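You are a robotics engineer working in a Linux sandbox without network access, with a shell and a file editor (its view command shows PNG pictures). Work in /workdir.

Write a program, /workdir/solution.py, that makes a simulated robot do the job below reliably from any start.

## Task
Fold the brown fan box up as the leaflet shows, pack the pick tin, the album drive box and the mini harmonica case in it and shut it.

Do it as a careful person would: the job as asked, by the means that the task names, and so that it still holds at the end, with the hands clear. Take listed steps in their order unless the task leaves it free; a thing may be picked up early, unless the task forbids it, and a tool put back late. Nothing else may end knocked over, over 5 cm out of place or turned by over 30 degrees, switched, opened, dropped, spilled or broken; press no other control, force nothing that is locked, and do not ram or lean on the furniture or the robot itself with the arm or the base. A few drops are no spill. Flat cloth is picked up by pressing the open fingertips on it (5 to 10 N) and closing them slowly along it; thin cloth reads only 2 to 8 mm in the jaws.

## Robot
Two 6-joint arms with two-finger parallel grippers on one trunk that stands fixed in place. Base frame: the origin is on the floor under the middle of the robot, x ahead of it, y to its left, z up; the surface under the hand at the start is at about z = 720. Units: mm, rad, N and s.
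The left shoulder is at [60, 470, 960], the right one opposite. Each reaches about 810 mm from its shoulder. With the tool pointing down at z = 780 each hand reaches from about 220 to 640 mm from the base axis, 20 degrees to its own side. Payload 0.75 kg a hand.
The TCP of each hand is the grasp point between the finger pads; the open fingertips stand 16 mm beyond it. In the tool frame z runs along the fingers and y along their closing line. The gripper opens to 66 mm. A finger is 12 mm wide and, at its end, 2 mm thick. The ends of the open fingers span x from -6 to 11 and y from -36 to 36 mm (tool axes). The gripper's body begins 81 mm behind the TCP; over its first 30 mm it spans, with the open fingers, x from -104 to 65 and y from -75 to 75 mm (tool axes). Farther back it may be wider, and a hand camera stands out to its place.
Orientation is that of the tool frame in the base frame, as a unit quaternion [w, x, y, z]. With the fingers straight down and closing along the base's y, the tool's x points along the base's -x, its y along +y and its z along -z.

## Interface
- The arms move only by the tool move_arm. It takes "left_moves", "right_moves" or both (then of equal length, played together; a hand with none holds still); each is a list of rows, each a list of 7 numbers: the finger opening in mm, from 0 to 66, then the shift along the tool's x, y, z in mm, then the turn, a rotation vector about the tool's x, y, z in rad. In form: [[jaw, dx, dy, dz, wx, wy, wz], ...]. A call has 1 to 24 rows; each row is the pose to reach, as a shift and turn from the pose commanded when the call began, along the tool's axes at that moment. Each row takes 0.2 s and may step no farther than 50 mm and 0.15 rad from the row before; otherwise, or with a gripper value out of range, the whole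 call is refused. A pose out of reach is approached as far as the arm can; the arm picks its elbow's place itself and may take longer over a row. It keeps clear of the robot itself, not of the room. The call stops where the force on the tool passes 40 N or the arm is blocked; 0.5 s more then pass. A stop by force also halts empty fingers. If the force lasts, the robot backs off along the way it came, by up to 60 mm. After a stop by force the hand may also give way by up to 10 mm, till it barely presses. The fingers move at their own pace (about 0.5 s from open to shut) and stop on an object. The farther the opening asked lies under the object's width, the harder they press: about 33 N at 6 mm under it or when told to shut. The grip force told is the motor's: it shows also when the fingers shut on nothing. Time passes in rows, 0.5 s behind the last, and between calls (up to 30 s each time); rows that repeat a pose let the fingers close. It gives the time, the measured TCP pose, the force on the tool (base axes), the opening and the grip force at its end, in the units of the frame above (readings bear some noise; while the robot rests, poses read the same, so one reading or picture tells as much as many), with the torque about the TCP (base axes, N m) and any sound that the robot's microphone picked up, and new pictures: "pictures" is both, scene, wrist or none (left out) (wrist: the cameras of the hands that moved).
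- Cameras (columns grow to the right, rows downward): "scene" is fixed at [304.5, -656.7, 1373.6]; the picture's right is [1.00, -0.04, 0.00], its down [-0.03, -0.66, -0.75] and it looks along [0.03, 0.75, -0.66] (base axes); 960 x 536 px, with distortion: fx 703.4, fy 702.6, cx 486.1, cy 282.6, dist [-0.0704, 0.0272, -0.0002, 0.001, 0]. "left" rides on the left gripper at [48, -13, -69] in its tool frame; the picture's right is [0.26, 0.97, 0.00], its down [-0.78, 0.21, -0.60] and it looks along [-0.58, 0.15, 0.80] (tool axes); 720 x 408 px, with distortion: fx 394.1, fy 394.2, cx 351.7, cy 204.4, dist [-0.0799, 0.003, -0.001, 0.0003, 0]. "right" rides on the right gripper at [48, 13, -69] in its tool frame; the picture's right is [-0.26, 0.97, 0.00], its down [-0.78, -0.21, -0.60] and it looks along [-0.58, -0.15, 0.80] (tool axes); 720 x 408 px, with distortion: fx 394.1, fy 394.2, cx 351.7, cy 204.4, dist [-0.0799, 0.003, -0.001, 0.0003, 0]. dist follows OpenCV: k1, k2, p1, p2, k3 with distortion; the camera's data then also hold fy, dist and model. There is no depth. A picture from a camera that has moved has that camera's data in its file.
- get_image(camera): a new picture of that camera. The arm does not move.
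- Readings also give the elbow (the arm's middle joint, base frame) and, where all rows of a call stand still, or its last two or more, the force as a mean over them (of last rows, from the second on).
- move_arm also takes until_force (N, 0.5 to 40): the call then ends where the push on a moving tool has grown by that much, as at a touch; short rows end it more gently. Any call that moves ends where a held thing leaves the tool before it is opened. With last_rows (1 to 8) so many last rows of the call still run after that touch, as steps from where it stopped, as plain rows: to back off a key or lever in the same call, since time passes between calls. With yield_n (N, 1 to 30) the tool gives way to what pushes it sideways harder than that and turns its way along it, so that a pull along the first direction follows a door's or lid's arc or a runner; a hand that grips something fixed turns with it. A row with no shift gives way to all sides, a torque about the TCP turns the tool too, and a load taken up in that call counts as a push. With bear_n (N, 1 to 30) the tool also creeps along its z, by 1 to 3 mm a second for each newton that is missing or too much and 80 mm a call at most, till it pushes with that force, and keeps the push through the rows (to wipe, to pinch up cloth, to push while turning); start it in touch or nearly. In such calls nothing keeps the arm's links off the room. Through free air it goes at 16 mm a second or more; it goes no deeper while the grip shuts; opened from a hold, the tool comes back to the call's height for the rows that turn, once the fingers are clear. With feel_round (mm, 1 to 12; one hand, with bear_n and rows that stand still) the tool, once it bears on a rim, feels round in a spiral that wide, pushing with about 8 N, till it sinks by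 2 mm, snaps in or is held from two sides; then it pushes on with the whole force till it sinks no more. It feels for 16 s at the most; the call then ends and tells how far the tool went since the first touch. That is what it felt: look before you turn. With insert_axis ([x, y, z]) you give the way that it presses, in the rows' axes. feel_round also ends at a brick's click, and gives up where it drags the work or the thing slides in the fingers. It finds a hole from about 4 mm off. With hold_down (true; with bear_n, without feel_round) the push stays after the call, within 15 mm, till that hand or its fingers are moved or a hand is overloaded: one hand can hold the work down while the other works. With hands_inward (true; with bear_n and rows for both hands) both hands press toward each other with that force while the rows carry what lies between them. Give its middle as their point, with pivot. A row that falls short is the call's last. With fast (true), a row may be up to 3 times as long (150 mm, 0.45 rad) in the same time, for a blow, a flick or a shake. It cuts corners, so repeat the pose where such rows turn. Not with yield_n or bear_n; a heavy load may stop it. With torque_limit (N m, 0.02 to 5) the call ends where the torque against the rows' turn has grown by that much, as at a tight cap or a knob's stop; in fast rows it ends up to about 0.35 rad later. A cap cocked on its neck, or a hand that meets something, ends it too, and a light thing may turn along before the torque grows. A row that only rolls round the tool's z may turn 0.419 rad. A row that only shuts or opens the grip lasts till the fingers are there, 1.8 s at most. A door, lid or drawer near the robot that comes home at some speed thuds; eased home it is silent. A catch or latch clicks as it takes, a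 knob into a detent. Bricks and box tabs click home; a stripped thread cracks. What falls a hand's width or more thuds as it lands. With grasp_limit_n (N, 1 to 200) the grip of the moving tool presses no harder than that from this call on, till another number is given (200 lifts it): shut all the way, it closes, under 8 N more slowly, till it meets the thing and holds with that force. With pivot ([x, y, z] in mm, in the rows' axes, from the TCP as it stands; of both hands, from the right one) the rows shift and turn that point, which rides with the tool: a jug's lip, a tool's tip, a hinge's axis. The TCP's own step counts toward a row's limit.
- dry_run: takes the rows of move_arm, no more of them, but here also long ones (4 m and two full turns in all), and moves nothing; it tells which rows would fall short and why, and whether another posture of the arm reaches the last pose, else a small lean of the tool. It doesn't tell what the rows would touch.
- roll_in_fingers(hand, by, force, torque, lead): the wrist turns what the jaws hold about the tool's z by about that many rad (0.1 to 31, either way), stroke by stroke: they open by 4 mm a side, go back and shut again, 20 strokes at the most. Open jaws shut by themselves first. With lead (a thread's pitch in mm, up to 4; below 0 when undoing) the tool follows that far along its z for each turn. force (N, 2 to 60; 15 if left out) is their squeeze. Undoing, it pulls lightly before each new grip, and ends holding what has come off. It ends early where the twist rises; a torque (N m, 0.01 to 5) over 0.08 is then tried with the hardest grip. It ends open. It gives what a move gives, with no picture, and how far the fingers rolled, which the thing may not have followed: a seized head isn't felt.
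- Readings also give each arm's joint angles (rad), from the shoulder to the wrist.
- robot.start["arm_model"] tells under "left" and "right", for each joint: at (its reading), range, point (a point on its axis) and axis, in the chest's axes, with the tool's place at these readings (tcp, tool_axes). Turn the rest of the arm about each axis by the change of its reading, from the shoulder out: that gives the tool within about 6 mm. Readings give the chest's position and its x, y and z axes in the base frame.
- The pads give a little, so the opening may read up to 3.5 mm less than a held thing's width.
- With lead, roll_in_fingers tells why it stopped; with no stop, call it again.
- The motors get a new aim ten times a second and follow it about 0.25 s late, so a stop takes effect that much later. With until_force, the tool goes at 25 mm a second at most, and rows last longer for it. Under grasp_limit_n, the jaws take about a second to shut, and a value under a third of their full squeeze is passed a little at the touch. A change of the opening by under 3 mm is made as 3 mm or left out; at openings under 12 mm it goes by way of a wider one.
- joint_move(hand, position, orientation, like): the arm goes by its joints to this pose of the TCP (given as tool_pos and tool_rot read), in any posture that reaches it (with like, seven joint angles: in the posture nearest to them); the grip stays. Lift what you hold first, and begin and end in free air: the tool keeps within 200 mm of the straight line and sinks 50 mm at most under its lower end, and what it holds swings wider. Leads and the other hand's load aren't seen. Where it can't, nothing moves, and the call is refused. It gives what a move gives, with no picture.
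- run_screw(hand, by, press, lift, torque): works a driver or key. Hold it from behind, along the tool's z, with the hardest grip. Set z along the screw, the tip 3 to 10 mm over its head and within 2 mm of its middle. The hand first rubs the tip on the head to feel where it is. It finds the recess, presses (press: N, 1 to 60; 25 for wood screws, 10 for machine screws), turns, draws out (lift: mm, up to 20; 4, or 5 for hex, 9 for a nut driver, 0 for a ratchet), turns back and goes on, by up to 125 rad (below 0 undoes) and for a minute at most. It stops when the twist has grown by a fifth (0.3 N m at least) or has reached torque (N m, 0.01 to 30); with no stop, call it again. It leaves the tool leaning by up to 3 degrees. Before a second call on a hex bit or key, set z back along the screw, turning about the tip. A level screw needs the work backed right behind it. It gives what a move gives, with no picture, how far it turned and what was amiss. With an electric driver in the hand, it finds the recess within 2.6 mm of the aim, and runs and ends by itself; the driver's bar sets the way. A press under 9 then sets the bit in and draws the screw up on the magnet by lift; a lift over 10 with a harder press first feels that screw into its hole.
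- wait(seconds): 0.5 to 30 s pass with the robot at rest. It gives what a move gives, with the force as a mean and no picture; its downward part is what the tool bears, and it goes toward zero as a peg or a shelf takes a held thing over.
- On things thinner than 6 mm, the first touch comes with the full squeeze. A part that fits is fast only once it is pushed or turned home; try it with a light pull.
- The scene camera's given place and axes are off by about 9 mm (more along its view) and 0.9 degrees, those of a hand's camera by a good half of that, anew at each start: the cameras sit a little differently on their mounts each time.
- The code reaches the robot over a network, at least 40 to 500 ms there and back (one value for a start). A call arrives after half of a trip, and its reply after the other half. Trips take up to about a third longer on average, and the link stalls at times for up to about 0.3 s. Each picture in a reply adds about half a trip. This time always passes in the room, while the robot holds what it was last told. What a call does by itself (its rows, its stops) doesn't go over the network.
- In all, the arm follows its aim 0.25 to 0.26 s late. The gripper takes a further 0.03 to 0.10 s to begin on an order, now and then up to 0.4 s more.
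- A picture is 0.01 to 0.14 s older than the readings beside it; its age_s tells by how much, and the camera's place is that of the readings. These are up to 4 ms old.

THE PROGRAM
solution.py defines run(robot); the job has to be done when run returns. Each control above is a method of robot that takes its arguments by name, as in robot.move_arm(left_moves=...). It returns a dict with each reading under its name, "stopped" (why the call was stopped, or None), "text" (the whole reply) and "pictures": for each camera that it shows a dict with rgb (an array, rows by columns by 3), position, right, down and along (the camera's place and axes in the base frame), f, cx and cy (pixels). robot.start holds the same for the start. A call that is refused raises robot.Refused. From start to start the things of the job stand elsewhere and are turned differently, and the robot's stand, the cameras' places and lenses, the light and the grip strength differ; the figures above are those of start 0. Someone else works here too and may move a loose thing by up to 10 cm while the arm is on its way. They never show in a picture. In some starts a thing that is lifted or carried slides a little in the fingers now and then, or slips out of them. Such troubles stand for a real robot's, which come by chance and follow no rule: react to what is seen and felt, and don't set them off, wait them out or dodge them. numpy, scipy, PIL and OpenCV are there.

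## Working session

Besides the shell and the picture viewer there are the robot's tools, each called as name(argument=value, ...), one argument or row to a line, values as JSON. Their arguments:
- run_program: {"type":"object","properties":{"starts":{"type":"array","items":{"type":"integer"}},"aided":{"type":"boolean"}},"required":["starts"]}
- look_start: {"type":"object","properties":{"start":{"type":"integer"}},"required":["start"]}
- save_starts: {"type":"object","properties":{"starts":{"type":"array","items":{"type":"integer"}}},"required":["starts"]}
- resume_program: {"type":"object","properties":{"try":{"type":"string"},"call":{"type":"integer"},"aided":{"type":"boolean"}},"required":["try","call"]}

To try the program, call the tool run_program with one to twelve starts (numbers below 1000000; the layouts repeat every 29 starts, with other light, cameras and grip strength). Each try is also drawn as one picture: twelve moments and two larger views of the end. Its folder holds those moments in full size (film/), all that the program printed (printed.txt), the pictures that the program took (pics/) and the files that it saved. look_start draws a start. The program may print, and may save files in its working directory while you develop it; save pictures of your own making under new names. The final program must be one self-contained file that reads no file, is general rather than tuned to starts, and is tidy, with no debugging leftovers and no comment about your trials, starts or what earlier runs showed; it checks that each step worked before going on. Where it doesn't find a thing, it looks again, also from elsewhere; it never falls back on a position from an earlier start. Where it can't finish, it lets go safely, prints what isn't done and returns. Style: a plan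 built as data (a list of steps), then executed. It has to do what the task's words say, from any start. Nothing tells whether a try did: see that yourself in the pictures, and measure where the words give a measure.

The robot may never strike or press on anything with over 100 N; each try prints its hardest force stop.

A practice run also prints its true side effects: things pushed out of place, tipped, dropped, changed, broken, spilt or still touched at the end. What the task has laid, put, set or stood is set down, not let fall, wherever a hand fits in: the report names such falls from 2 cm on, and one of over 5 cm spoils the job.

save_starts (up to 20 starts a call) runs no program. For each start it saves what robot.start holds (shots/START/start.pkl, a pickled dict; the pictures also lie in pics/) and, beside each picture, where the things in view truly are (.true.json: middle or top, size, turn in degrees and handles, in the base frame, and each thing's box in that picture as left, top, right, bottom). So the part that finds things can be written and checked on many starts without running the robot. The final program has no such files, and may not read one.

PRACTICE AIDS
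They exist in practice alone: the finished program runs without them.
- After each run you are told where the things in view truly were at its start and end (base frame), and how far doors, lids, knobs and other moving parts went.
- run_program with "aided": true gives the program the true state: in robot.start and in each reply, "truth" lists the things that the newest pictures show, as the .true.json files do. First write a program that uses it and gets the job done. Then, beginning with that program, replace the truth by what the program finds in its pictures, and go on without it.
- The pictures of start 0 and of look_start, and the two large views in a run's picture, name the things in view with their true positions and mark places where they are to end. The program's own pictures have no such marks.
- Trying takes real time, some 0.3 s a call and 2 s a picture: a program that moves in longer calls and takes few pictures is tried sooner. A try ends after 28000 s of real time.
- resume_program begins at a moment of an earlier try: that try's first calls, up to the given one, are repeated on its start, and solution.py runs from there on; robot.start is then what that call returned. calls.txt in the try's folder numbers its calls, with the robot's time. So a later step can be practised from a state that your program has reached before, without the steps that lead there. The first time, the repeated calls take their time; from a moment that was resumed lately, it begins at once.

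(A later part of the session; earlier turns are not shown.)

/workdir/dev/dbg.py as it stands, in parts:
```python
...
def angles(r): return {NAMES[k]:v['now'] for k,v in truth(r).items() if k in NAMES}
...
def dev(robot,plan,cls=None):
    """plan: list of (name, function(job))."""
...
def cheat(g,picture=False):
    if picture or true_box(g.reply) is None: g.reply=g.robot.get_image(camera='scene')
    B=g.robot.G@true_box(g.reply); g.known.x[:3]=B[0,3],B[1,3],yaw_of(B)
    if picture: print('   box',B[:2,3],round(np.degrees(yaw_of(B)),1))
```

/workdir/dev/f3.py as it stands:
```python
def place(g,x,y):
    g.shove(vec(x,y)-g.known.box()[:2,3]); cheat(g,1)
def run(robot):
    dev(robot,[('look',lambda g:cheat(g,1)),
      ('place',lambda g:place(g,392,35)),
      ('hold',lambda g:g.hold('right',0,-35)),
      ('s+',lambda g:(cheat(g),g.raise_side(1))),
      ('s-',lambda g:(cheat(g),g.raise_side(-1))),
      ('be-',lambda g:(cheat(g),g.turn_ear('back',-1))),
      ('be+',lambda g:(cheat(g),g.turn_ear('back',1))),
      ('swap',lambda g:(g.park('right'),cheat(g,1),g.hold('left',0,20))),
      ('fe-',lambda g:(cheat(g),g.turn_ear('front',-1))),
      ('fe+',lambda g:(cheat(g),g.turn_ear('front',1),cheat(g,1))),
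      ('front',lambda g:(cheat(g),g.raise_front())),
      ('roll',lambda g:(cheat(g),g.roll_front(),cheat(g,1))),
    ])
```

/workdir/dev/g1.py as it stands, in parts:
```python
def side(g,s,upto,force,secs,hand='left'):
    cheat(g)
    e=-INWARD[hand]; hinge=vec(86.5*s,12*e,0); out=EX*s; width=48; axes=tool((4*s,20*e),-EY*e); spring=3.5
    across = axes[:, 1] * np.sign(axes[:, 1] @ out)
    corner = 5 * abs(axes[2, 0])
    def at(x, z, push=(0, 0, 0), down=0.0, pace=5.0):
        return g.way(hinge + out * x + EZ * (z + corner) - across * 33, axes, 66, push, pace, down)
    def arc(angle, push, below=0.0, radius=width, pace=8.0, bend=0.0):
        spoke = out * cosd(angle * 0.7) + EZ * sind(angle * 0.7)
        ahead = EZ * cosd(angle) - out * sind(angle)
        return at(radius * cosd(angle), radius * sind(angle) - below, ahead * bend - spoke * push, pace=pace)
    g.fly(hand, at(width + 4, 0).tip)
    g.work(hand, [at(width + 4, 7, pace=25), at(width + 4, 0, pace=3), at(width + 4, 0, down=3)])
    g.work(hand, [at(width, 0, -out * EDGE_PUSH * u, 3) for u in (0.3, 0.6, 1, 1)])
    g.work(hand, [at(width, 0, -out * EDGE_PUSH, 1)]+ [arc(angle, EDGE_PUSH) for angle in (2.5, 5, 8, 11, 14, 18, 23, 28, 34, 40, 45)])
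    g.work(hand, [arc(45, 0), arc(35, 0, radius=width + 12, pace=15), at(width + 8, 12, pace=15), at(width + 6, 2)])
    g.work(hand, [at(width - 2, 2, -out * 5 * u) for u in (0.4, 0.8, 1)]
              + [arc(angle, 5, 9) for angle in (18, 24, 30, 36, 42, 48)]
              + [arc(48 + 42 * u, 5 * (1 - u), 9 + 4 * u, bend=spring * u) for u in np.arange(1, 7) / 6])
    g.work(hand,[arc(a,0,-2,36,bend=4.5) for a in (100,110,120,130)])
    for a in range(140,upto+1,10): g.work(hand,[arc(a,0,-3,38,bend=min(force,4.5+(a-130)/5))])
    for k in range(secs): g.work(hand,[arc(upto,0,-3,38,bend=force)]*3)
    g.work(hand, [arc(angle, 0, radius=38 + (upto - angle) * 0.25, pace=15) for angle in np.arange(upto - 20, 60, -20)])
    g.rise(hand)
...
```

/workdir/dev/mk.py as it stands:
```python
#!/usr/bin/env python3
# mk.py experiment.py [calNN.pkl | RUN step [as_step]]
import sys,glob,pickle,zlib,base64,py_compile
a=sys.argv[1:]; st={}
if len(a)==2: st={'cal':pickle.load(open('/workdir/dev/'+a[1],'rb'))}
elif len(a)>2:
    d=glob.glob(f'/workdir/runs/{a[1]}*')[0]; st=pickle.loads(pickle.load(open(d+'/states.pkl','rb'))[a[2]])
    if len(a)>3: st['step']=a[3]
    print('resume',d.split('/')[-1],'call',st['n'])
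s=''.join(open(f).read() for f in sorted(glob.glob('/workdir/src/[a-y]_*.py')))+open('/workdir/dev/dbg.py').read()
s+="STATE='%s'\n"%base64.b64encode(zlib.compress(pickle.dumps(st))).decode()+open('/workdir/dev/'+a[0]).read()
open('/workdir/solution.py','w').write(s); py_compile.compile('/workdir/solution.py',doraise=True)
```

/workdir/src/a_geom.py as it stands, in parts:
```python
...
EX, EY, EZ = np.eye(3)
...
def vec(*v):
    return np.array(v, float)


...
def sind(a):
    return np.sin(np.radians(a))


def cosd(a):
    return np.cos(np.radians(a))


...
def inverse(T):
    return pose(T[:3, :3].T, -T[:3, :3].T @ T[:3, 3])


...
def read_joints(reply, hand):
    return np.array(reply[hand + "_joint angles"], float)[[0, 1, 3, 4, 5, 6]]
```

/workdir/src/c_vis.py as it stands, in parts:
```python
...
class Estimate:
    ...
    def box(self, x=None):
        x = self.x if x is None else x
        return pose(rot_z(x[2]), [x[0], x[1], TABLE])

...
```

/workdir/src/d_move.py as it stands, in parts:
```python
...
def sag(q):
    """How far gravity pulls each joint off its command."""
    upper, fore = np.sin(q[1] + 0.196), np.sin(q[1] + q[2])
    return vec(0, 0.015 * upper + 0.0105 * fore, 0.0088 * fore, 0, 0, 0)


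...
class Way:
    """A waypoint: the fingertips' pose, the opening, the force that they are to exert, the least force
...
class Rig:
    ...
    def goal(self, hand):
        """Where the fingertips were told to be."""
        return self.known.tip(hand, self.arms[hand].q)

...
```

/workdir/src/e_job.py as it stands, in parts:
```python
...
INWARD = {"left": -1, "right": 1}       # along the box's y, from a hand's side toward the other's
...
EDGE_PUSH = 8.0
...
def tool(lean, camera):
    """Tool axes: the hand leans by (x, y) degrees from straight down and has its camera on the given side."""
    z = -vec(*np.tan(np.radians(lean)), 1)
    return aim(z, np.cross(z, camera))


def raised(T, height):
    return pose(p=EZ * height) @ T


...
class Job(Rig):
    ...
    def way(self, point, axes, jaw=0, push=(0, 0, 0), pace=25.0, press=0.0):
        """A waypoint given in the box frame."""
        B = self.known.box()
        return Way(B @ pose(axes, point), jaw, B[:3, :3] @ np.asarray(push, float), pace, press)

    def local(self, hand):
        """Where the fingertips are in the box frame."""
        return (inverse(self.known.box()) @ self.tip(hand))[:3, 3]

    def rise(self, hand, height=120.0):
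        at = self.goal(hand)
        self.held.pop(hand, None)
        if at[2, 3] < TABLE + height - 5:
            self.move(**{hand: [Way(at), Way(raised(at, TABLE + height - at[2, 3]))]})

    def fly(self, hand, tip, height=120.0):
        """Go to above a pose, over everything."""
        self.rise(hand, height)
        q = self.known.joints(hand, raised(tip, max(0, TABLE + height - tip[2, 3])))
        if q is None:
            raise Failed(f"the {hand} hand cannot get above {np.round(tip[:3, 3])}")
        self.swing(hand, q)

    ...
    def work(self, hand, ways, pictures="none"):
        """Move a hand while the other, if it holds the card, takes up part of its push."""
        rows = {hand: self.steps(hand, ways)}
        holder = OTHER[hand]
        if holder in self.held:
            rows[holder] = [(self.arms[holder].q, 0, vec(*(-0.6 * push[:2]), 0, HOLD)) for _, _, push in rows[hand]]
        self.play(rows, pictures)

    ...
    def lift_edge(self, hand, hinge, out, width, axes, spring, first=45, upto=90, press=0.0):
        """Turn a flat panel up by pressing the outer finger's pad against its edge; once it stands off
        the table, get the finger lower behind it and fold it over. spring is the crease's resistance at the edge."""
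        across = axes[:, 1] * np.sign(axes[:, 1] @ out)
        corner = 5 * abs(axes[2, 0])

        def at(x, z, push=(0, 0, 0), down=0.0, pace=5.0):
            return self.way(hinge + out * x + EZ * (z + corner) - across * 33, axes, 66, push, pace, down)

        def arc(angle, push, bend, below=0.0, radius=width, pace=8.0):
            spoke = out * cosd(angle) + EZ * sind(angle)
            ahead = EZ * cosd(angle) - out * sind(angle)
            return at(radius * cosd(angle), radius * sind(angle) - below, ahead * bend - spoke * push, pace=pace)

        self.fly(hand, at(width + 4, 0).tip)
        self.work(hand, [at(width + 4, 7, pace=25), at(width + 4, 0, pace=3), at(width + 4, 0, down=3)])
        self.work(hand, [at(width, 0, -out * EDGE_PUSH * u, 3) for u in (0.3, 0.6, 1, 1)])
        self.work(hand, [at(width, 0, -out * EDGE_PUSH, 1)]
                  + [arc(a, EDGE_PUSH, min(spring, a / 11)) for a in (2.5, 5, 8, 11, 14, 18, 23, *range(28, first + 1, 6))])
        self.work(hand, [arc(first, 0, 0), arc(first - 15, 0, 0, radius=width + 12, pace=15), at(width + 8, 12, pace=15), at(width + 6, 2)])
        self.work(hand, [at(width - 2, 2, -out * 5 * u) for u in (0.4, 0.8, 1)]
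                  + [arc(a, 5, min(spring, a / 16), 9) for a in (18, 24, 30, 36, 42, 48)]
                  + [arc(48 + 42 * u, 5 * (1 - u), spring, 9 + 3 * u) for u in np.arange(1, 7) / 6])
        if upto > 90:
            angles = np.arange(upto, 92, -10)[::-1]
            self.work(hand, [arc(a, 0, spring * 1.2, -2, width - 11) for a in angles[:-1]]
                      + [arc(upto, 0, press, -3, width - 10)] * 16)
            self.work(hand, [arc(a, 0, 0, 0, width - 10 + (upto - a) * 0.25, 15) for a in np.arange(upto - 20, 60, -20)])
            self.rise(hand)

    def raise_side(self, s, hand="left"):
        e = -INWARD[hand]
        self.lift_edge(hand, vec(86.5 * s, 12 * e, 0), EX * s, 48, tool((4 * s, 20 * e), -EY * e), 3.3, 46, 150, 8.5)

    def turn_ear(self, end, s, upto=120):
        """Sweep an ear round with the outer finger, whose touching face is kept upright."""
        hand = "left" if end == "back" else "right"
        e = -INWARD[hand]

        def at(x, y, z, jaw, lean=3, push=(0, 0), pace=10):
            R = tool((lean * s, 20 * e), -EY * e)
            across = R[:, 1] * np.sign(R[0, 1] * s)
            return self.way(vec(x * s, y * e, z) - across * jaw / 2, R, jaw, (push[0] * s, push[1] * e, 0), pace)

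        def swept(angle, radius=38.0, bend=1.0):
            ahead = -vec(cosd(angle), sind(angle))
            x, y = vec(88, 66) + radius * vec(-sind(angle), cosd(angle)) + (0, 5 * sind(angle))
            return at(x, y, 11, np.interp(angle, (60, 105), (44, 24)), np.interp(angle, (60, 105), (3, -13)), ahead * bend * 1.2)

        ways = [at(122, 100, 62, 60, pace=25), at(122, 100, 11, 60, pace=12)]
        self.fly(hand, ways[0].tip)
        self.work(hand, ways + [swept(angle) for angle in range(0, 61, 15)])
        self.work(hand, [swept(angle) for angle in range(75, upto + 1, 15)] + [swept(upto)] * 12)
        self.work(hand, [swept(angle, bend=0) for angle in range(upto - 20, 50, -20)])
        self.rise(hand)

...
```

View /tmp/m.png

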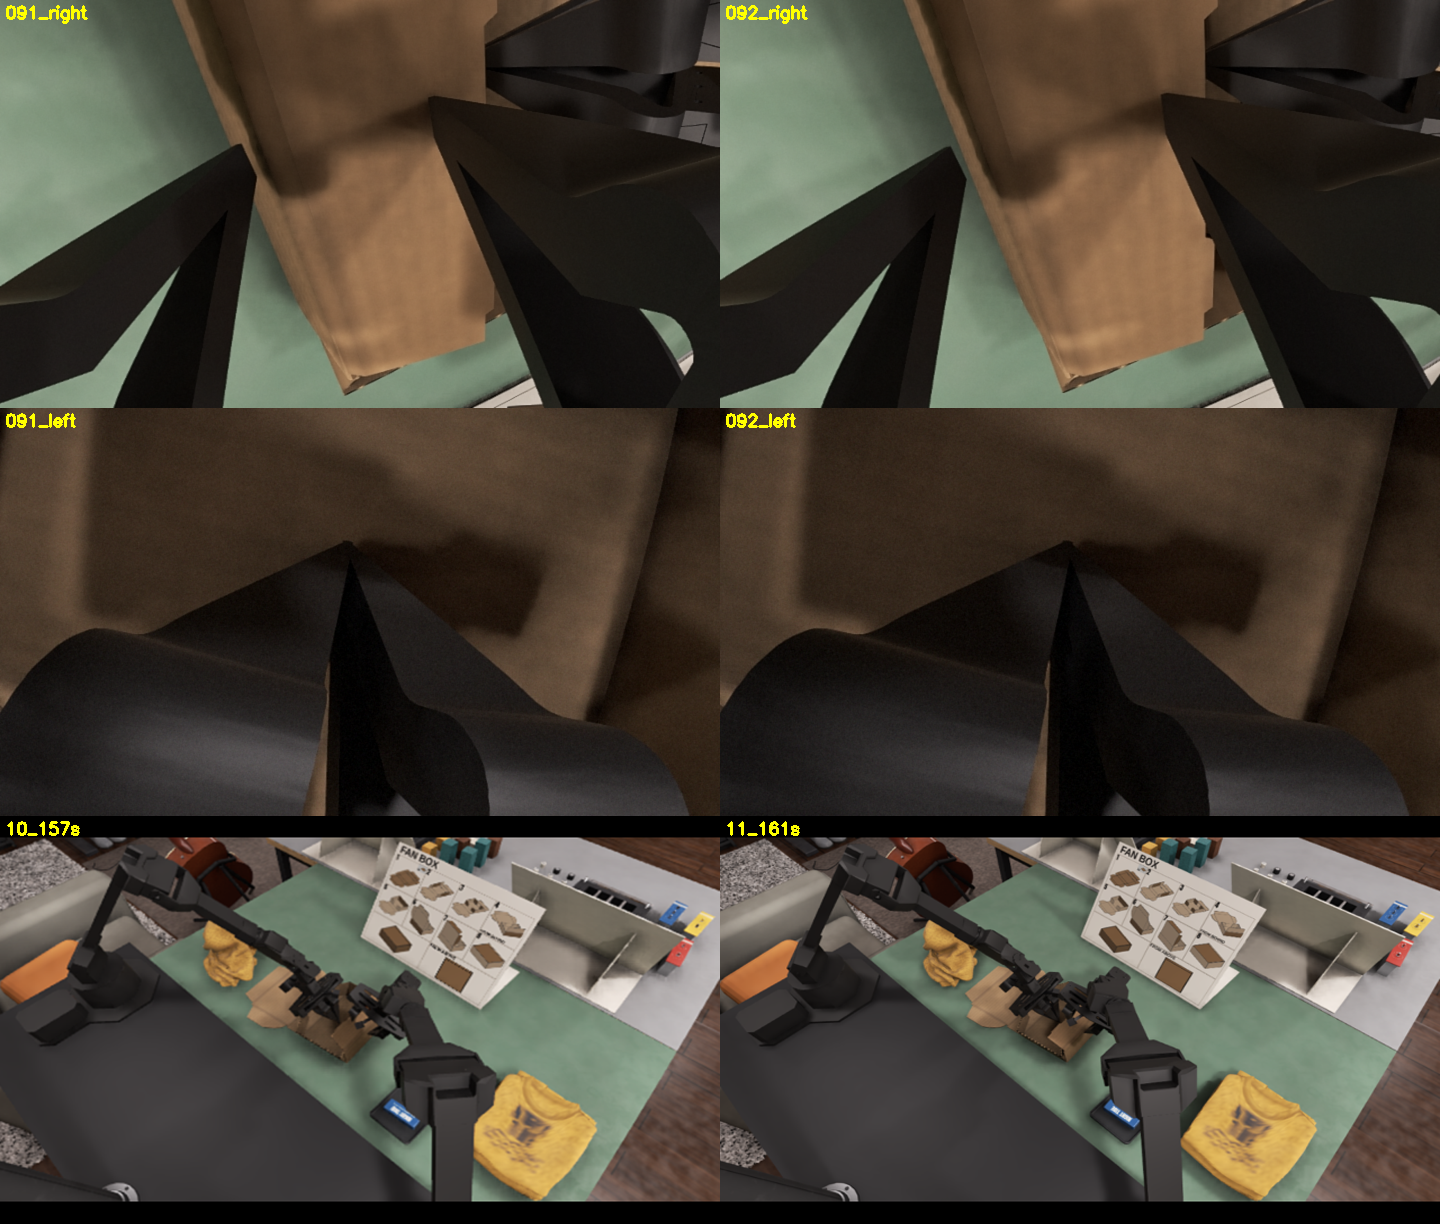

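```bash
cd /workdir && python3 - <<'E'
s=open('dev/g1.py').read()
i=s.index('    g.work(hand,[arc(a,0,-2,36')
s=s[:i]+'''    for t in secs:
        g.work(hand,[arc(a,0,-2,37,bend=4.5) for a in (90,100,110,120,130)]+[arc(upto,0,-3,38,bend=force)]*2)
        g.robot.wait(seconds=t); print('held',t,angles(g.robot.log[-1]['r']).get('side+' if s>0 else 'side-'))
        g.work(hand, [arc(angle, 0, radius=38 + (upto - angle) * 0.25, pace=15) for angle in np.arange(upto - 20, 60, -20)])
    g.rise(hand)
def run(robot):
    dev(robot,[('s+',lambda g:side(g,1,142,6,(1,10,30,30))),('s-',lambda g:side(g,-1,142,6,(0.5,0.5,0.5,0.5,30)))])
'''
open('dev/g1.py','w').write(s)
E
python3 dev/mk.py g1.py 016 s+
```

```text
resume 016_start17 call 9
```

resume_program(
  try="016_start17",
  call=9,
  aided=true,
)

```text
start 17: the program ran to its end; ended at 204 s after 41 calls; force stops 0; side effects: fan box is still touched; picture: runs/035_start17/film.png
truly, at the start (base frame, mm): brown fan box middle [441.0, 89.0, 722.0], turned 8.0 degrees; pick tin middle [438.0, -224.0, 732.0], turned 85.0 degrees; brown fan box inside top [441.0, 90.0, 723.0], turned 8.0 degrees; album drive box middle [364.0, -223.0, 733.0], turned 89.0 degrees; mini harmonica case middle [294.0, -222.0, 734.0], turned 94.0 degrees; folded tour t-shirt middle [431.0, -441.0, 772.0], turned -90.0 degrees; folded tour t-shirt middle [427.0, -439.0, 751.0], turned -89.0 degrees; merchandise tray middle [366.0, -223.0, 725.0], turned 89.0 degrees; folded tour t-shirt middle [427.0, -445.0, 730.0], turned -91.0 degrees; brown fan box left side middle [332.0, 72.0, 722.0], turned to 0.0 degrees (shut 90.0, open 0.0); brown fan box left front ear middle [346.0, -21.0, 722.0], turned to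 -0.0 degrees (shut 90.0, open 0.0); brown fan box left back ear middle [318.0, 164.0, 721.0], turned to 0.0 degrees (shut 90.0, open 0.0); brown fan box front wall middle [455.0, -4.0, 722.0], turned to -0.0 degrees (shut 90.0, open 0.0); brown fan box wall top middle [459.0, -31.0, 722.0], turned to -0.0 degrees (shut 90.0, open 0.0); brown fan box inner wall middle [463.0, -57.0, 722.0], turned to 0.0 degrees (shut 90.0, open 0.0); brown fan box back wall middle [428.0, 181.0, 722.0], turned to 0.2 degrees (shut 90.0, open 0.0)
truly, at the end (base frame, mm): brown fan box middle [395.0, 38.0, 721.0], turned 6.0 degrees; brown fan box inside top [395.0, 40.0, 723.0], turned 6.0 degrees; mini harmonica case middle [294.0, -222.0, 734.0], turned 94.0 degrees; brown fan box front wall middle [405.0, -54.0, 722.0], turned to 0.1 degrees (shut 90.0, open 0.0); brown fan box wall top middle [408.0, -82.0, 722.0], turned to -0.0 degrees (shut 90.0, open 0.0); brown fan box left side middle [309.0, 29.0, 746.0], turned to 89.6 degrees (shut 90.0, open 0.0); brown fan box inner wall middle [411.0, -108.0, 722.0], turned to -0.0 degrees (shut 90.0, open 0.0); brown fan box left front ear middle [308.0, -64.0, 745.0], turned to -21.8 degrees (shut 90.0, open 0.0); brown fan box right side middle [506.0, 50.0, 722.0], turned to 0.1 degrees (shut 90.0, open 0.0); brown fan box right front ear middle [515.0, -44.0, 722.0], turned to 0.2 degrees (shut 90.0, open 0.0); brown fan box left back ear middle [290.0, 119.0, 745.0], turned to -21.8 degrees (shut 90.0, open 0.0); brown fan box back wall middle [386.0, 131.0, 721.0], turned to 0.0 degrees (shut 90.0, open 0.0); brown fan box right back ear middle [496.0, 142.0, 722.0], turned to 0.4 degrees (shut 90.0, open 0.0); brown fan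 box left lid wing middle [277.0, 211.0, 722.0], turned to 0.1 degrees (shut 90.0, open 0.0); merchandise tray middle [366.0, -223.0, 725.0], turned 89.0 degrees; brown fan box lid middle [376.0, 219.0, 722.0], turned to -0.0 degrees (shut 90.0, open 0.0)
truly, parts that move: brown fan box left side turns from 90 (shut) to 0 (open) degrees: 0 at the start, 0 to 150.2 on the way, 89.6 at the end; brown fan box left front ear turns from 90 (shut) to 0 (open) degrees: -0 at the start, -43.1 to 0.2 on the way, -21.8 at the end; brown fan box left back ear turns from 90 (shut) to 0 (open) degrees: 0 at the start, -43.1 to 0.4 on the way, -21.8 at the end; brown fan box front wall turns from 90 (shut) to 0 (open) degrees: -0 at the start, -0 to 0.3 on the way, 0.1 at the end; brown fan box wall top turns from 90 (shut) to 0 (open) degrees: -0 at the start, -0 to -0 on the way, -0 at the end; brown fan box inner wall turns from 90 (shut) to 0 (open) degrees: 0 at the start, 0 to 0 on the way, -0 at the end; brown fan box back wall turns from 90 (shut) to 0 (open) degrees: 0.2 at the start, 0 to 0.2 on the way, 0 at the end; brown fan box right side turns from 90 (shut) to 0 (open) degrees: 0.2 at the start, 0 to 0.2 on the way, 0.1 at the end
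== s+ @ 9
11 l [106  12   3] e[ 0  0 -1] F[ 3 -2  6] w66 |  
12 l [101  16   3] e[ 0  4 -1] F[25 -9  3] w66 |  box[-1  0] 1 
13 l [43 -5 25] e[-44 -17 -13] F[  9 -10  -6] w66 |  box[1 1] 1 
14 l [110  13   7] e[2 1 1] F[ 2 -2  2] w66 |  box[1 0] 1 
15 l [33  3 36] e[-21  -9  -3] F[ 8 -9 -4] w66 |  box[-1  0] 3 
16 l [ 1  7 23] e[-23  -5  -7] F[ 5 -7 -3] w66 |  box[-1  0] 3 
held 1 0.0
18 l [81 13 55] e[ 1  1 -1] F[-8  7  2] w66 |  box[-1  0] 3 
19 l [-2  8 21] e[-26  -4 -10] F[ 7 -8 -4] w66 |  box[-1  0] 2 
held 10 0.0
21 l [81 15 56] e[1 3 1] F[-8  8  2] w66 |  box[-1  0] 3 
22 l [-2  7 21] e[-26  -5 -10] F[ 6 -9 -5] w66 |  box[-1  0] 3 
held 30 0.0
24 l [81 15 55] e[ 0  3 -1] F[-8  8  2] w66 |  box[-1 -1] 3 
25 l [-2  9 21] e[-26  -3 -10] F[ 6 -8 -4] w66 |  box[-1 -1] 3 
held 30 0.0
27 l [81 13 56] e[0 1 0] F[-7  8  1] w66 |  box[ 0 -1] 2 
28 l [ 83  13 119] e[ 2  1 -1] F[-1  0 -5] w66 |  box[ 0 -1] 2 
== s- @ 28
30 l [-107   13    4] e[-1  1  0] F[-3  9 14] w66 |  
31 l [-104   13    4] e[-2  1  0] F[-16   6  16] w66 |  box[-3  0] 0 
32 l [-91  16  33] e[-3  4 -5] F[-13   3   0] w66 | s-=39 box[ 0 -1] -2 
33 l [-109   13    3] e[-1  1 -3] F[-3  6  3] w66 | s-=15 box[ 0 -1] -2 
34 l [-46  14  41] e[8 2 2] F[-8  6  4] w66 | s-=103 box[ 0 -1] -2 
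35 l [-22  15  30] e[2 3 0] F[-8  9 13] w66 | s-=143 be-=-15 fe-=-15 box[ 0 -1] -2 
36 | s-=144 be-=-22 fe-=-22 box[ 0 -1] -2 
held 0.5 144.5
37 l [-83  11  55] e[-2 -1  0] F[ 4 -8 -5] w66 | s-=77 be-=-6 fe-=-6 box[ 0 -1] -2 
38 l [-17  17  31] e[7 5 0] F[-9 11 12] w66 | s-=146 be-=-24 fe-=-24 box[ 0 -1] -2 
39 | s-=147 be-=-28 fe-=-28 box[ 0 -1] -2 
held 0.5 147.1
40 l [-81  13  54] e[ 0  1 -1] F[ 4 -8 -4] w66 | s-=83 be-=-10 fe-=-10 box[ 0 -1] -2 
41 l [-17  18  30] e[7 6 0] F[-10  10  12] w66 | s-=146 be-=-26 fe-=-26 box[ 0 -1] -2 
42 | be-=-30 fe-=-30 box[ 0 -1] -2 
held 0.5 147.5
43 l [-81  12  56] e[0 0 1] F[ 3 -8 -4] w66 | s-=86 be-=-12 fe-=-12 box[ 0 -1] -2 
44 l [-16  18  31] e[7 6 0] F[-9  8 12] w66 | s-=146 be-=-27 fe-=-27 box[ 0 -1] -2 
45 | be-=-32 fe-=-32 box[ 0 -1] -2 
held 0.5 147.7
46 l [-80  12  55] e[1 0 0] F[ 2 -8 -6] w66 | s-=87 be-=-13 fe-=-13 box[ 0 -1] -2 
47 l [-16  18  30] e[8 6 0] F[-8  7 11] w66 | s-=146 be-=-26 fe-=-26 box[ 0 -1] -2 
48 | s-=150 be-=-43 fe-=-43 box[ 0 -2] -2 
held 30 150.2
49 l [-81  11  56] e[ 0 -1  1] F[ 4 -8 -3] w66 | s-=90 be-=-22 fe-=-22 box[ 0 -1] -2 
50 l [-80  11 122] e[ 0 -1  2] F[ 0 -1 -4] w66 |  box[ 0 -1] -2 
== end @ 50
{'s-': 90, 'be-': -22, 'fe-': -22}
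```

```bash
cd /workdir && python3 - <<'E'
s=open('src/e_job.py').read()
s=s.replace('''        self.fly(hand, at(width + 4, 0).tip)
        self.work(hand, [at(width + 4, 7, pace=25), at(width + 4, 0, pace=3), at(width + 4, 0, down=3)])
        self.work(hand, [at(width, 0, -out * EDGE_PUSH * u, 3) for u in (0.3, 0.6, 1, 1)])
        self.work(hand, [at(width, 0, -out * EDGE_PUSH, 1)]
                  + [arc(a, EDGE_PUSH, min(spring, a / 11)) for a in (2.5, 5, 8, 11, 14, 18, 23, *range(28, first + 1, 6))])
        self.work(hand, [arc(first, 0, 0), arc(first - 15, 0, 0, radius=width + 12, pace=15), at(width + 8, 12, pace=15), at(width + 6, 2)])
''','''        self.fly(hand, at(width + 4, 0).tip)
        for _ in range(4):
            self.work(hand, [at(width + 4, 7, pace=25), at(width + 4, 0, pace=3), at(width + 4, 0, down=3)])
            self.work(hand, [at(width, 0, -out * EDGE_PUSH * u, 3) for u in (0.3, 0.6, 1, 1)])
            self.work(hand, [at(width, 0, -out * EDGE_PUSH, 1)]
                      + [arc(a, EDGE_PUSH, min(spring, a / 16)) for a in (2.5, 5, 8, 11, 14, 18, 23, *range(28, first + 1, 6))])
            caught = (self.local(hand) + across * 33 - hinge) @ out > width * cosd(first) - 14
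            self.work(hand, [arc(first, 0, 0), arc(first - 15, 0, 0, radius=width + 12, pace=15), at(width + 8, 12, pace=15)])
            if caught:
                break
        self.work(hand, [at(width + 6, 2)])
''')
s=s.replace("[arc(upto, 0, press, -3, width - 10)] * 16)","[arc(upto, 0, press, -3, width - 10)] * 34)")
s=s.replace("3.3, 46, 150, 8.5)","3.3, 46, 168, 10)")
s=s.replace('''        ways = [at(122, 100, 62, 60, pace=25), at(122, 100, 11, 60, pace=12)]''','''        ways = [at(128, 72, 62, 60, pace=25), at(128, 72, 11, 60, pace=12), at(118, 92, 11, 56, push=(-0.8, 0.5)), at(104, 102, 11, 50, push=(-1, 0))]''')
open('src/e_job.py','w').write(s)
E
python3 dev/mk.py f3.py 016 s+
```

```text
resume 016_start17 call 9
```

resume_program(
  try="016_start17",
  call=9,
  aided=true,
)

```text
start 17: the program ran to its end; ended at 91 s after 31 calls; force stops 1, the hardest at 40 N; side effects: fan box is still touched; fan box left side is still touched; picture: runs/036_start17/film.png
truly, at the start (base frame, mm): brown fan box middle [441.0, 89.0, 722.0], turned 8.0 degrees; pick tin middle [438.0, -224.0, 732.0], turned 85.0 degrees; brown fan box inside top [441.0, 90.0, 723.0], turned 8.0 degrees; album drive box middle [364.0, -223.0, 733.0], turned 89.0 degrees; mini harmonica case middle [294.0, -222.0, 734.0], turned 94.0 degrees; folded tour t-shirt middle [431.0, -441.0, 772.0], turned -90.0 degrees; folded tour t-shirt middle [427.0, -439.0, 751.0], turned -89.0 degrees; merchandise tray middle [366.0, -223.0, 725.0], turned 89.0 degrees; folded tour t-shirt middle [427.0, -445.0, 730.0], turned -91.0 degrees; brown fan box left side middle [332.0, 72.0, 722.0], turned to 0.0 degrees (shut 90.0, open 0.0); brown fan box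 left front ear middle [346.0, -21.0, 722.0], turned to -0.0 degrees (shut 90.0, open 0.0); brown fan box left back ear middle [318.0, 164.0, 721.0], turned to 0.0 degrees (shut 90.0, open 0.0); brown fan box front wall middle [455.0, -4.0, 722.0], turned to -0.0 degrees (shut 90.0, open 0.0); brown fan box wall top middle [459.0, -31.0, 722.0], turned to -0.0 degrees (shut 90.0, open 0.0); brown fan box inner wall middle [463.0, -57.0, 722.0], turned to 0.0 degrees (shut 90.0, open 0.0); brown fan box back wall middle [428.0, 181.0, 722.0], turned to 0.2 degrees (shut 90.0, open 0.0)
truly, at the end (base frame, mm): brown fan box middle [397.0, 37.0, 721.0], turned 6.0 degrees; brown fan box inside top [397.0, 39.0, 723.0], turned 6.0 degrees; mini harmonica case middle [294.0, -222.0, 734.0], turned 94.0 degrees; brown fan box front wall middle [406.0, -55.0, 722.0], turned to 0.2 degrees (shut 90.0, open 0.0); brown fan box left side middle [331.0, 31.0, 735.0], turned to 145.9 degrees (shut 90.0, open 0.0); brown fan box wall top middle [409.0, -83.0, 722.0], turned to -0.0 degrees (shut 90.0, open 0.0); brown fan box back wall middle [387.0, 130.0, 721.0], turned to 0.1 degrees (shut 90.0, open 0.0); brown fan box left back ear middle [314.0, 119.0, 745.0], turned to -27.2 degrees (shut 90.0, open 0.0); brown fan box left front ear middle [332.0, -61.0, 746.0], turned to -27.3 degrees (shut 90.0, open 0.0); brown fan box inner wall middle [412.0, -110.0, 722.0], turned to -0.0 degrees (shut 90.0, open 0.0); brown fan box right side middle [507.0, 49.0, 722.0], turned to 0.3 degrees (shut 90.0, open 0.0); brown fan box right front ear middle [516.0, -46.0, 722.0], turned to 0.4 degrees (shut 90.0, open 0.0); brown fan box right back ear middle [497.0, 141.0, 722.0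], turned to 0.7 degrees (shut 90.0, open 0.0); brown fan box lid middle [378.0, 218.0, 722.0], turned to -0.1 degrees (shut 90.0, open 0.0); brown fan box left lid wing middle [279.0, 210.0, 722.0], turned to 0.0 degrees (shut 90.0, open 0.0); brown fan box right lid wing middle [478.0, 231.0, 722.0], turned to 0.1 degrees (shut 90.0, open 0.0)
truly, parts that move: brown fan box left side turns from 90 (shut) to 0 (open) degrees: 0 at the start, 0 to 145.9 on the way, 145.9 at the end; brown fan box left front ear turns from 90 (shut) to 0 (open) degrees: -0 at the start, -27.3 to 0.2 on the way, -27.3 at the end; brown fan box left back ear turns from 90 (shut) to 0 (open) degrees: 0 at the start, -27.2 to 0.4 on the way, -27.2 at the end; brown fan box front wall turns from 90 (shut) to 0 (open) degrees: -0 at the start, -0 to 0.3 on the way, 0.2 at the end; brown fan box wall top turns from 90 (shut) to 0 (open) degrees: -0 at the start, -0 to -0 on the way, -0 at the end; brown fan box inner wall turns from 90 (shut) to 0 (open) degrees: 0 at the start, 0 to 0 on the way, -0 at the end; brown fan box back wall turns from 90 (shut) to 0 (open) degrees: 0.2 at the start, 0 to 0.2 on the way, 0.1 at the end; brown fan box right side turns from 90 (shut) to 0 (open) degrees: 0.2 at the start, 0 to 0.3 on the way, 0.3 at the end
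66 |  box[ 1 -1] 1 
16 l [102  15   2] e[ 1  3 -2] F[15  0  4] w66 |  box[ 1 -1] 1 
17 l [38 -8 26] e[-49 -20 -13] F[ 9 -9 -5] w66 |  box[ 0 -1] 2 
18 l [109  12  16] e[-1  0  0] F[-8  8  3] w66 |  box[ 0 -1] 2 
19 l [105  11   3] e[-1 -1 -1] F[-1  0  6] w66 |  box[ 0 -1] 2 
20 l [102  14   3] e[ 0  2 -1] F[15 -3  4] w66 |  box[ 0 -1] 2 
21 l [39 -7 26] e[-48 -19 -13] F[ 9 -8 -4] w66 |  box[ 0 -1] 2 
22 l [108  14  16] e[-1  2  0] F[-8  7  3] w66 |  box[ 0 -2] 2 
23 l [105  14   3] e[-1  2 -1] F[-6  6  6] w66 |  box[-1 -2] 2 
24 l [101  14   3] e[-1  2 -1] F[11  2  6] w66 |  box[ 0 -2] 2 
25 l [38 -7 26] e[-49 -19 -13] F[ 10 -11  -5] w66 |  box[ 0 -2] 2 
26 l [110  13  16] e[0 1 0] F[-8  8  3] w66 |  box[ 0 -2] 2 
27 l [109  13   6] e[1 1 0] F[-1  1  3] w66 |  box[ 0 -2] 2 
28 l [34  3 37] e[-20  -9  -3] F[ 8 -9 -4] w66 |  box[ 0 -2] 2 
29 l [ 2 14  5] e[-14   2 -10] F[ 3 -2 10] w66 |  box[ 0 -2] 2 
30 l [ 2 14  6] e[-14   2  -9] F[ 3 -2  9] w66 |  box[ 0 -2] 2 
31 l [78 13 62] e[ 1  1 -1] F[-8  8  2] w66 |  box[ 0 -2] 2 
32 l [ 77  11 119] e[ 0 -1 -1] F[ 1  1 -5] w66 |  box[ 0 -2] 2 
== s- @ 32
34 l [-106   14    3] e[-1  2 -1] F[-1  3 10] w66 |  
35 l [-104   14    4] e[-3  2  0] F[-17  12  20] w66 |  box[-3 -1] -0 
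36 l [-89  16  35] e[-2  4 -3] F[-14   8   3] w66 | s-=41 box[ 0 -1] -2 
37 l [-111   15   14] e[-1  3 -2] F[ 1 -2  2] w66 | s-=16 box[ 0 -1] -2 
38 l [-110   13    4] e[-3  1 -2] F[-2  6  4] w66 |  box[ 0 -1] -2 
39 l [-48  14  42] e[5 2 2] F[-7  6  4] w66 | s-=99 box[ 0 -1] -2 
40 l [-21  13  27] e[-5  1 12] F[0 1 6] w66 | s-=146 be-=-27 fe-=-27 box[ 1 -1] -2 stopped in row 10 (left hand): the force on the tool passed its limit at 40 N (the readings are from after the stop); the commanded pose is now the measured one
rk(hand, [arc(a, 0, spring * 1.2, -2, width - 11) for a in angles[:-1]]
    ~~~~~~~~~^^^^^^^^^^^^^^^^^^^^^^^^^^^^^^^^^^^^^^^^^^^^^^^^^^^^^^^^^^^^^^^^^^^^^
              + [arc(upto, 0, press, -3, width - 10)] * 34)
              ^^^^^^^^^^^^^^^^^^^^^^^^^^^^^^^^^^^^^^^^^^^^^
  File "solution.py", line 630, in work
    self.play(rows, pictures)
    ~~~~~~~~~^^^^^^^^^^^^^^^^
  File "solution.py", line 546, in play
    raise Failed(f"the arm was stopped: {self.reply['stopped'] or 'out of reach'}")
<run_path>.Failed: the arm was stopped: stopped in row 10 (left hand): the force on the tool passed its limit at 40 N (the readings are from after the stop); the commanded pose is now the measured one

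{'s-': 146, 'be-': -27, 'fe-': -27}
```

```bash
cd /workdir && cat $(ls -d runs/* | tail -1)/printed.txt | head -52
```

```text
== s+ @ 9
11 l [105  12   3] e[ 0  0 -1] F[ 5 -3 10] w65 |  
12 l [101  16   3] e[-1  4 -1] F[24 -9  2] w66 |  
13 l [38 -8 26] e[-49 -20 -12] F[  9 -10  -6] w66 |  box[1 0] 1 
14 l [110  11  17] e[ 0 -1  1] F[-9  8  3] w66 |  box[ 1 -1] 1 
15 l [105  13   4] e[0 1 0] F[-2  2  5] w66 |  box[ 1 -1] 1 
16 l [102  15   2] e[ 1  3 -2] F[15  0  4] w66 |  box[ 1 -1] 1 
17 l [38 -8 26] e[-49 -20 -13] F[ 9 -9 -5] w66 |  box[ 0 -1] 2 
18 l [109  12  16] e[-1  0  0] F[-8  8  3] w66 |  box[ 0 -1] 2 
19 l [105  11   3] e[-1 -1 -1] F[-1  0  6] w66 |  box[ 0 -1] 2 
20 l [102  14   3] e[ 0  2 -1] F[15 -3  4] w66 |  box[ 0 -1] 2 
21 l [39 -7 26] e[-48 -19 -13] F[ 9 -8 -4] w66 |  box[ 0 -1] 2 
22 l [108  14  16] e[-1  2  0] F[-8  7  3] w66 |  box[ 0 -2] 2 
23 l [105  14   3] e[-1  2 -1] F[-6  6  6] w66 |  box[-1 -2] 2 
24 l [101  14   3] e[-1  2 -1] F[11  2  6] w66 |  box[ 0 -2] 2 
25 l [38 -7 26] e[-49 -19 -13] F[ 10 -11  -5] w66 |  box[ 0 -2] 2 
26 l [110  13  16] e[0 1 0] F[-8  8  3] w66 |  box[ 0 -2] 2 
27 l [109  13   6] e[1 1 0] F[-1  1  3] w66 |  box[ 0 -2] 2 
28 l [34  3 37] e[-20  -9  -3] F[ 8 -9 -4] w66 |  box[ 0 -2] 2 
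29 l [ 2 14  5] e[-14   2 -10] F[ 3 -2 10] w66 |  box[ 0 -2] 2 
30 l [ 2 14  6] e[-14   2  -9] F[ 3 -2  9] w66 |  box[ 0 -2] 2 
31 l [78 13 62] e[ 1  1 -1] F[-8  8  2] w66 |  box[ 0 -2] 2 
32 l [ 77  11 119] e[ 0 -1 -1] F[ 1  1 -5] w66 |  box[ 0 -2] 2 
== s- @ 32
34 l [-106   14    3] e[-1  2 -1] F[-1  3 10] w66 |  
35 l [-104   14    4] e[-3  2  0] F[-17  12  20] w66 |  box[-3 -1] -0 
36 l [-89  16  35] e[-2  4 -3] F[-14   8   3] w66 | s-=41 box[ 0 -1] -2 
37 l [-111   15   14] e[-1  3 -2] F[ 1 -2  2] w66 | s-=16 box[ 0 -1] -2 
38 l [-110   13    4] e[-3  1 -2] F[-2  6  4] w66 |  box[ 0 -1] -2 
39 l [-48  14  42] e[5 2 2] F[-7  6  4] w66 | s-=99 box[ 0 -1] -2 
40 l [-21  13  27] e[-5  1 12] F[0 1 6] w66 | s-=146 be-=-27 fe-=-27 box[ 1 -1] -2 stopped in row 10 (left hand): the force on the tool passed its limit at 40 N (the readings are from after the stop); the commanded pose is now the measured one
rk(hand, [arc(a, 0, spring * 1.2, -2, width - 11) for a in angles[:-1]]
    ~~~~~~~~~^^^^^^^^^^^^^^^^^^^^^^^^^^^^^^^^^^^^^^^^^^^^^^^^^^^^^^^^^^^^^^^^^^^^^
              + [arc(upto, 0, press, -3, width - 10)] * 34)
              ^^^^^^^^^^^^^^^^^^^^^^^^^^^^^^^^^^^^^^^^^^^^^
  File "solution.py", line 630, in work
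    self.play(rows, pictures)
    ~~~~~~~~~^^^^^^^^^^^^^^^^
  File "solution.py", line 546, in play
    raise Failed(f"the arm was stopped: {self.reply['stopped'] or 'out of reach'}")
<run_path>.Failed: the arm was stopped: stopped in row 10 (left hand): the force on the tool passed its limit at 40 N (the readings are from after the stop); the commanded pose is now the measured one

{'s-': 146, 'be-': -27, 'fe-': -27}
```

```bash
cd /workdir && cat > dev/g2.py <<'E'
import sys
def lift(g,s,f=8,press=3,slant=20,lean=4,top=16,split=False,off=0,pace=(2.5,5,8,11,14),hand='left',dy=0,y=12):
    cheat(g)
    e=-INWARD[hand]; hinge=vec(86.5*s,y*e,0); out=EX*s; width=48; axes=tool((lean*s,slant*e),-EY*e); jaw=66
    cl=axes[:,1]*np.sign(axes[:,1]@out); low=5*sind(slant)+1.5*sind(lean)
    def at(angle, radius, push=0.0, down=0.0, pace=5.0):
        spoke = out * cosd(angle) + EZ * sind(angle)
        return g.way(hinge + spoke * (radius+off) -cl*33 + EZ * low, axes, jaw, -out * push+EY*dy*push/8, pace, down)
    w=at(0,width+4,pace=3); err=lambda: g.local(hand)-(inverse(g.known.box())@g.goal(hand))[:3,3]
    F=lambda: np.round(inverse(g.known.box())[:3,:3]@g.reply[hand+"_ft_force"]).astype(int)
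    dq=lambda: np.round((g.arms[hand].q_command+sag(g.arms[hand].q)-read_joints(g.reply,hand))*1000).astype(int)
    A=lambda: angles(g.reply).get("side+" if s>0 else "side-")
    so=sys.stdout; sys.stdout=open('/dev/null','w'); t=''
    try:
        g.work(hand, [Way(raised(w.tip,15),jaw),Way(raised(w.tip,7),jaw), w, at(0, width + 4, down=press)])
        if split: t+=f'\n  land e{err()} F{F()} dq{dq()}'
        g.work(hand,[at(0, width, f * u, press) for u in (0.3, 0.6, 1, 1)])
        t+=('\n ' if split else '')+f' push e{err()} F{F()}'+(f' dq{dq()}' if split else '')
        ways=[at(0, width, f, 1)]+ [at(angle, width, f,pace=20) for angle in (*pace,top)]
        if split:
            for w in ways: g.work(hand,[w]); t+=f'\n  z{g.local(hand)[2]:.1f} e{err()} F{F()} dq{dq()} -> {A()}'
        else: g.work(hand,ways); t+=f' | e{err()} F{F()} -> {A()}'
        g.work(hand,[at(top,width),at(top,width+12)])
    except Failed as x: t+=str(x)
    sys.stdout=so; return t
def series(g,s,vs,n=2):
    g.fly('left',g.way((110*s,22,0),tool((4*s,20),-EY)).tip)
    for v in vs:
        for k in range(n): print(s,v,lift(g,s,**v))
def run(robot):
    dev(robot,[('s+',lambda g:series(g,1,[dict(split=True),dict(),dict(lean=14),dict(lean=24),dict(press=6),dict(pace=(8,)),dict(f=11)]))])
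E
python3 dev/mk.py g2.py 016 s+
```

```text
resume 016_start17 call 9
```

resume_program(
  try="016_start17",
  call=9,
  aided=true,
)

```text
start 17: the program ran to its end; ended at 116 s after 61 calls; force stops 0; side effects: fan box is still touched; picture: runs/037_start17/film.png
truly, at the start (base frame, mm): brown fan box middle [441.0, 89.0, 722.0], turned 8.0 degrees; pick tin middle [438.0, -224.0, 732.0], turned 85.0 degrees; brown fan box inside top [441.0, 90.0, 723.0], turned 8.0 degrees; album drive box middle [364.0, -223.0, 733.0], turned 89.0 degrees; mini harmonica case middle [294.0, -222.0, 734.0], turned 94.0 degrees; folded tour t-shirt middle [431.0, -441.0, 772.0], turned -90.0 degrees; folded tour t-shirt middle [427.0, -439.0, 751.0], turned -89.0 degrees; merchandise tray middle [366.0, -223.0, 725.0], turned 89.0 degrees; folded tour t-shirt middle [427.0, -445.0, 730.0], turned -91.0 degrees; brown fan box left side middle [332.0, 72.0, 722.0], turned to 0.0 degrees (shut 90.0, open 0.0); brown fan box left front ear middle [346.0, -21.0, 722.0], turned to -0.0 degrees (shut 90.0, open 0.0); brown fan box left back ear middle [318.0, 164.0, 721.0], turned to 0.0 degrees (shut 90.0, open 0.0); brown fan box front wall middle [455.0, -4.0, 722.0], turned to -0.0 degrees (shut 90.0, open 0.0); brown fan box wall top middle [459.0, -31.0, 722.0], turned to -0.0 degrees (shut 90.0, open 0.0); brown fan box inner wall middle [463.0, -57.0, 722.0], turned to 0.0 degrees (shut 90.0, open 0.0); brown fan box back wall middle [428.0, 181.0, 722.0], turned to 0.2 degrees (shut 90.0, open 0.0)
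truly, at the end (base frame, mm): brown fan box middle [391.0, 38.0, 721.0], turned 14.0 degrees; brown fan box inside top [390.0, 39.0, 723.0], turned 14.0 degrees; mini harmonica case middle [294.0, -222.0, 734.0], turned 94.0 degrees; brown fan box right side middle [492.0, 63.0, 738.0], turned to 42.0 degrees (shut 90.0, open 0.0); brown fan box front wall middle [413.0, -53.0, 722.0], turned to 0.2 degrees (shut 90.0, open 0.0); brown fan box right back ear middle [470.0, 153.0, 738.0], turned to 0.2 degrees (shut 90.0, open 0.0); brown fan box wall top middle [419.0, -80.0, 722.0], turned to -0.0 degrees (shut 90.0, open 0.0); brown fan box inner wall middle [426.0, -106.0, 722.0], turned to -0.0 degrees (shut 90.0, open 0.0); brown fan box right front ear middle [514.0, -30.0, 738.0], turned to 0.1 degrees (shut 90.0, open 0.0); brown fan box left side middle [283.0, 11.0, 722.0], turned to 0.3 degrees (shut 90.0, open 0.0); brown fan box left front ear middle [306.0, -81.0, 722.0], turned to 0.2 degrees (shut 90.0, open 0.0); brown fan box back wall middle [368.0, 128.0, 721.0], turned to 0.0 degrees (shut 90.0, open 0.0); brown fan box right lid wing middle [444.0, 240.0, 722.0], turned to 0.1 degrees (shut 90.0, open 0.0); brown fan box left back ear middle [261.0, 101.0, 722.0], turned to 0.3 degrees (shut 90.0, open 0.0); brown fan box lid middle [347.0, 214.0, 721.0], turned to -0.0 degrees (shut 90.0, open 0.0); merchandise tray middle [366.0, -223.0, 725.0], turned 89.0 degrees
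truly, parts that move: brown fan box left side turns from 90 (shut) to 0 (open) degrees: 0 at the start, 0 to 0.3 on the way, 0.3 at the end; brown fan box left front ear turns from 90 (shut) to 0 (open) degrees: -0 at the start, -0 to 0.2 on the way, 0.2 at the end; brown fan box left back ear turns from 90 (shut) to 0 (open) degrees: 0 at the start, 0 to 0.3 on the way, 0.3 at the end; brown fan box front wall turns from 90 (shut) to 0 (open) degrees: -0 at the start, -0 to 0.2 on the way, 0.2 at the end; brown fan box wall top turns from 90 (shut) to 0 (open) degrees: -0 at the start, -0 to -0 on the way, -0 at the end; brown fan box inner wall turns from 90 (shut) to 0 (open) degrees: 0 at the start, 0 to 0 on the way, -0 at the end; brown fan box back wall turns from 90 (shut) to 0 (open) degrees: 0.2 at the start, 0 to 0.2 on the way, 0 at the end; brown fan box right side turns from 90 (shut) to 0 (open) degrees: 0.2 at the start, 0 to 80.7 on the way, 42 at the end
== s+ @ 9
1 {'split': True} 
  land e[-0.1  1.4 -1.4] F[ 4 -2  6] dq[ 3 24 -6 -2 11  3]
  push e[ 0.1  3.8 -1.4] F[21 -5  3] dq[90 29  4  9 42 21]
  z2.6 e[-1.2  4.7 -1.5] F[12  4  2] dq[90 25  3 12 30 15] -> 0.2
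  z4.5 e[-1.6  5.3 -1.7] F[18 -2 -5] dq[90 -9  5 16 23 -4] -> 2.5
  z7.1 e[-1.8  5.6 -1.2] F[21 -5 -5] dq[90 -7  5 14 24 -2] -> 5.7
  z10.2 e[-1.8  5.8 -0.6] F[21 -4 -6] dq[91 -4  4 13 27  4] -> 9.1
  z12.5 e[-1.3  5.5 -0.8] F[20 -4 -6] dq[91 -6  8 11 26  6] -> 11.1
  z13.6 e[-1.5  6.  -2.2] F[21 -6 -6] dq[92 -9 10 10 24  6] -> 13.6
  z15.3 e[-1.1  5.9 -2.1] F[21 -6 -7] dq[ 93 -10  11   9  24   7] -> 15.0
1 {'split': True} 
  land e[ 0.7  1.3 -0.7] F[-4  3  6] dq[ 4 22  1 -2  4  7]
  push e[-0.4  2.5 -1.8] F[23 -8  1] dq[89 21 20 15 28  8]
  z2.3 e[-0.4  2.5 -1.8] F[17 -3  1] dq[89 17 18 16 25  8] -> 0.0
  z6.0 e[-1.1  2.9 -0.2] F[19 -4 -5] dq[ 89 -13  17  18  16  -7] -> 4.2
  z10.0 e[-1.   3.3  1.7] F[19 -4 -6] dq[89 -5 13 17 21  1] -> 9.4
  z11.7 e[-0.6  3.1  0.9] F[21 -6 -6] dq[90 -7 17 15 23  4] -> 10.2
  z13.7 e[-1.5  4.4  0.4] F[21 -7 -5] dq[90 -5  9 14 26  7] -> 13.2
  z15.1 e[-0.7  4.1 -0.6] F[21 -6 -6] dq[91 -8 12 12 28  9] -> 14.5
  z18.8 e[-2.   4.1  1.4] F[21 -7 -4] dq[89 -1  5 11 27  9] -> 18.9
1 {}  push e[-0.5  2.  -1.6] F[17 -4  3] | e[-1.8  2.3 -0.4] F[20 -7 -5] -> 20.6
1 {}  push e[-0.2  2.7 -1.7] F[22 -8  3] | e[-2.   2.6  1.7] F[19 -6 -4] -> 24.5
1 {'lean': 14}  push e[-0.9  2.7 -1.3] F[15 -2  3] | e[-3.4  3.3  1.9] F[20 -6 -4] -> 27.0
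1 {'lean': 14}  push e[-0.9  2.  -1. ] F[ 23 -10   2] | e[-4.3  2.   2.7] F[20 -8 -3] -> 28.8
1 {'lean': 24} the left hand cannot reach [497.  68. 751.]
1 {'lean': 24} the left hand cannot reach [497.  68. 751.]
1 {'press': 6}  push e[-0.6  1.1 -1.7] F[16 -4  6] | e[-4.   1.2  0.4] F[17 -6 -3] -> 30.0
1 {'press': 6}  push e[-0.7  2.4 -1.3] F[19 -5  7] | e[-6.4  2.2  0.7] F[16 -4 -4] -> 32.1
1 {'pace': (8,)}  push e[-2.1  2.  -1.5] F[21 -8  1] | e[-5.6  2.8  0.9] F[16 -4 -2] -> 32.2
1 {'pace': (8,)}  push e[-1.2  1.6 -1.5] F[16 -3  6] | e[-5.5  1.5  0.6] F[17 -5 -2] -> 34.0
1 {'f': 11}  push e[-1.3  2.3 -1. ] F[17  2  5] | e[-8.2  1.3  4.3] F[17 -1  1] -> 40.8
1 {'f': 11}  push e[-19.8  -2.8   0. ] F[12  5 14] | e[-43.  -10.2 -13. ] F[ 17 -11 -12] -> 80.7
== end @ 70
{'s+': 42}
```

```bash
cd /workdir && python3 - <<'E'
s=open('dev/g2.py').read()
s=s.replace("top=16,","top=8,").replace("pace=(2.5,5,8,11,14)","pace=(2.5,5)")
s=s.replace("g.work(hand,[at(top,width),at(top,width+12)])","g.work(hand,[at(top,width),at(top,width+12)]); t+=f' set {A()}'")
i=s.index("def run(")
s=s[:i]+'''def run(robot):
    dev(robot,[('s+',lambda g:series(g,1,[dict(),dict(press=6),dict(press=9),dict(lean=10),dict(press=6,slant=15),dict(press=6,lean=0)]*3,1))])
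'''
open('dev/g2.py','w').write(s)
E
python3 dev/mk.py g2.py 016 s+
```

```text
resume 016_start17 call 9
```

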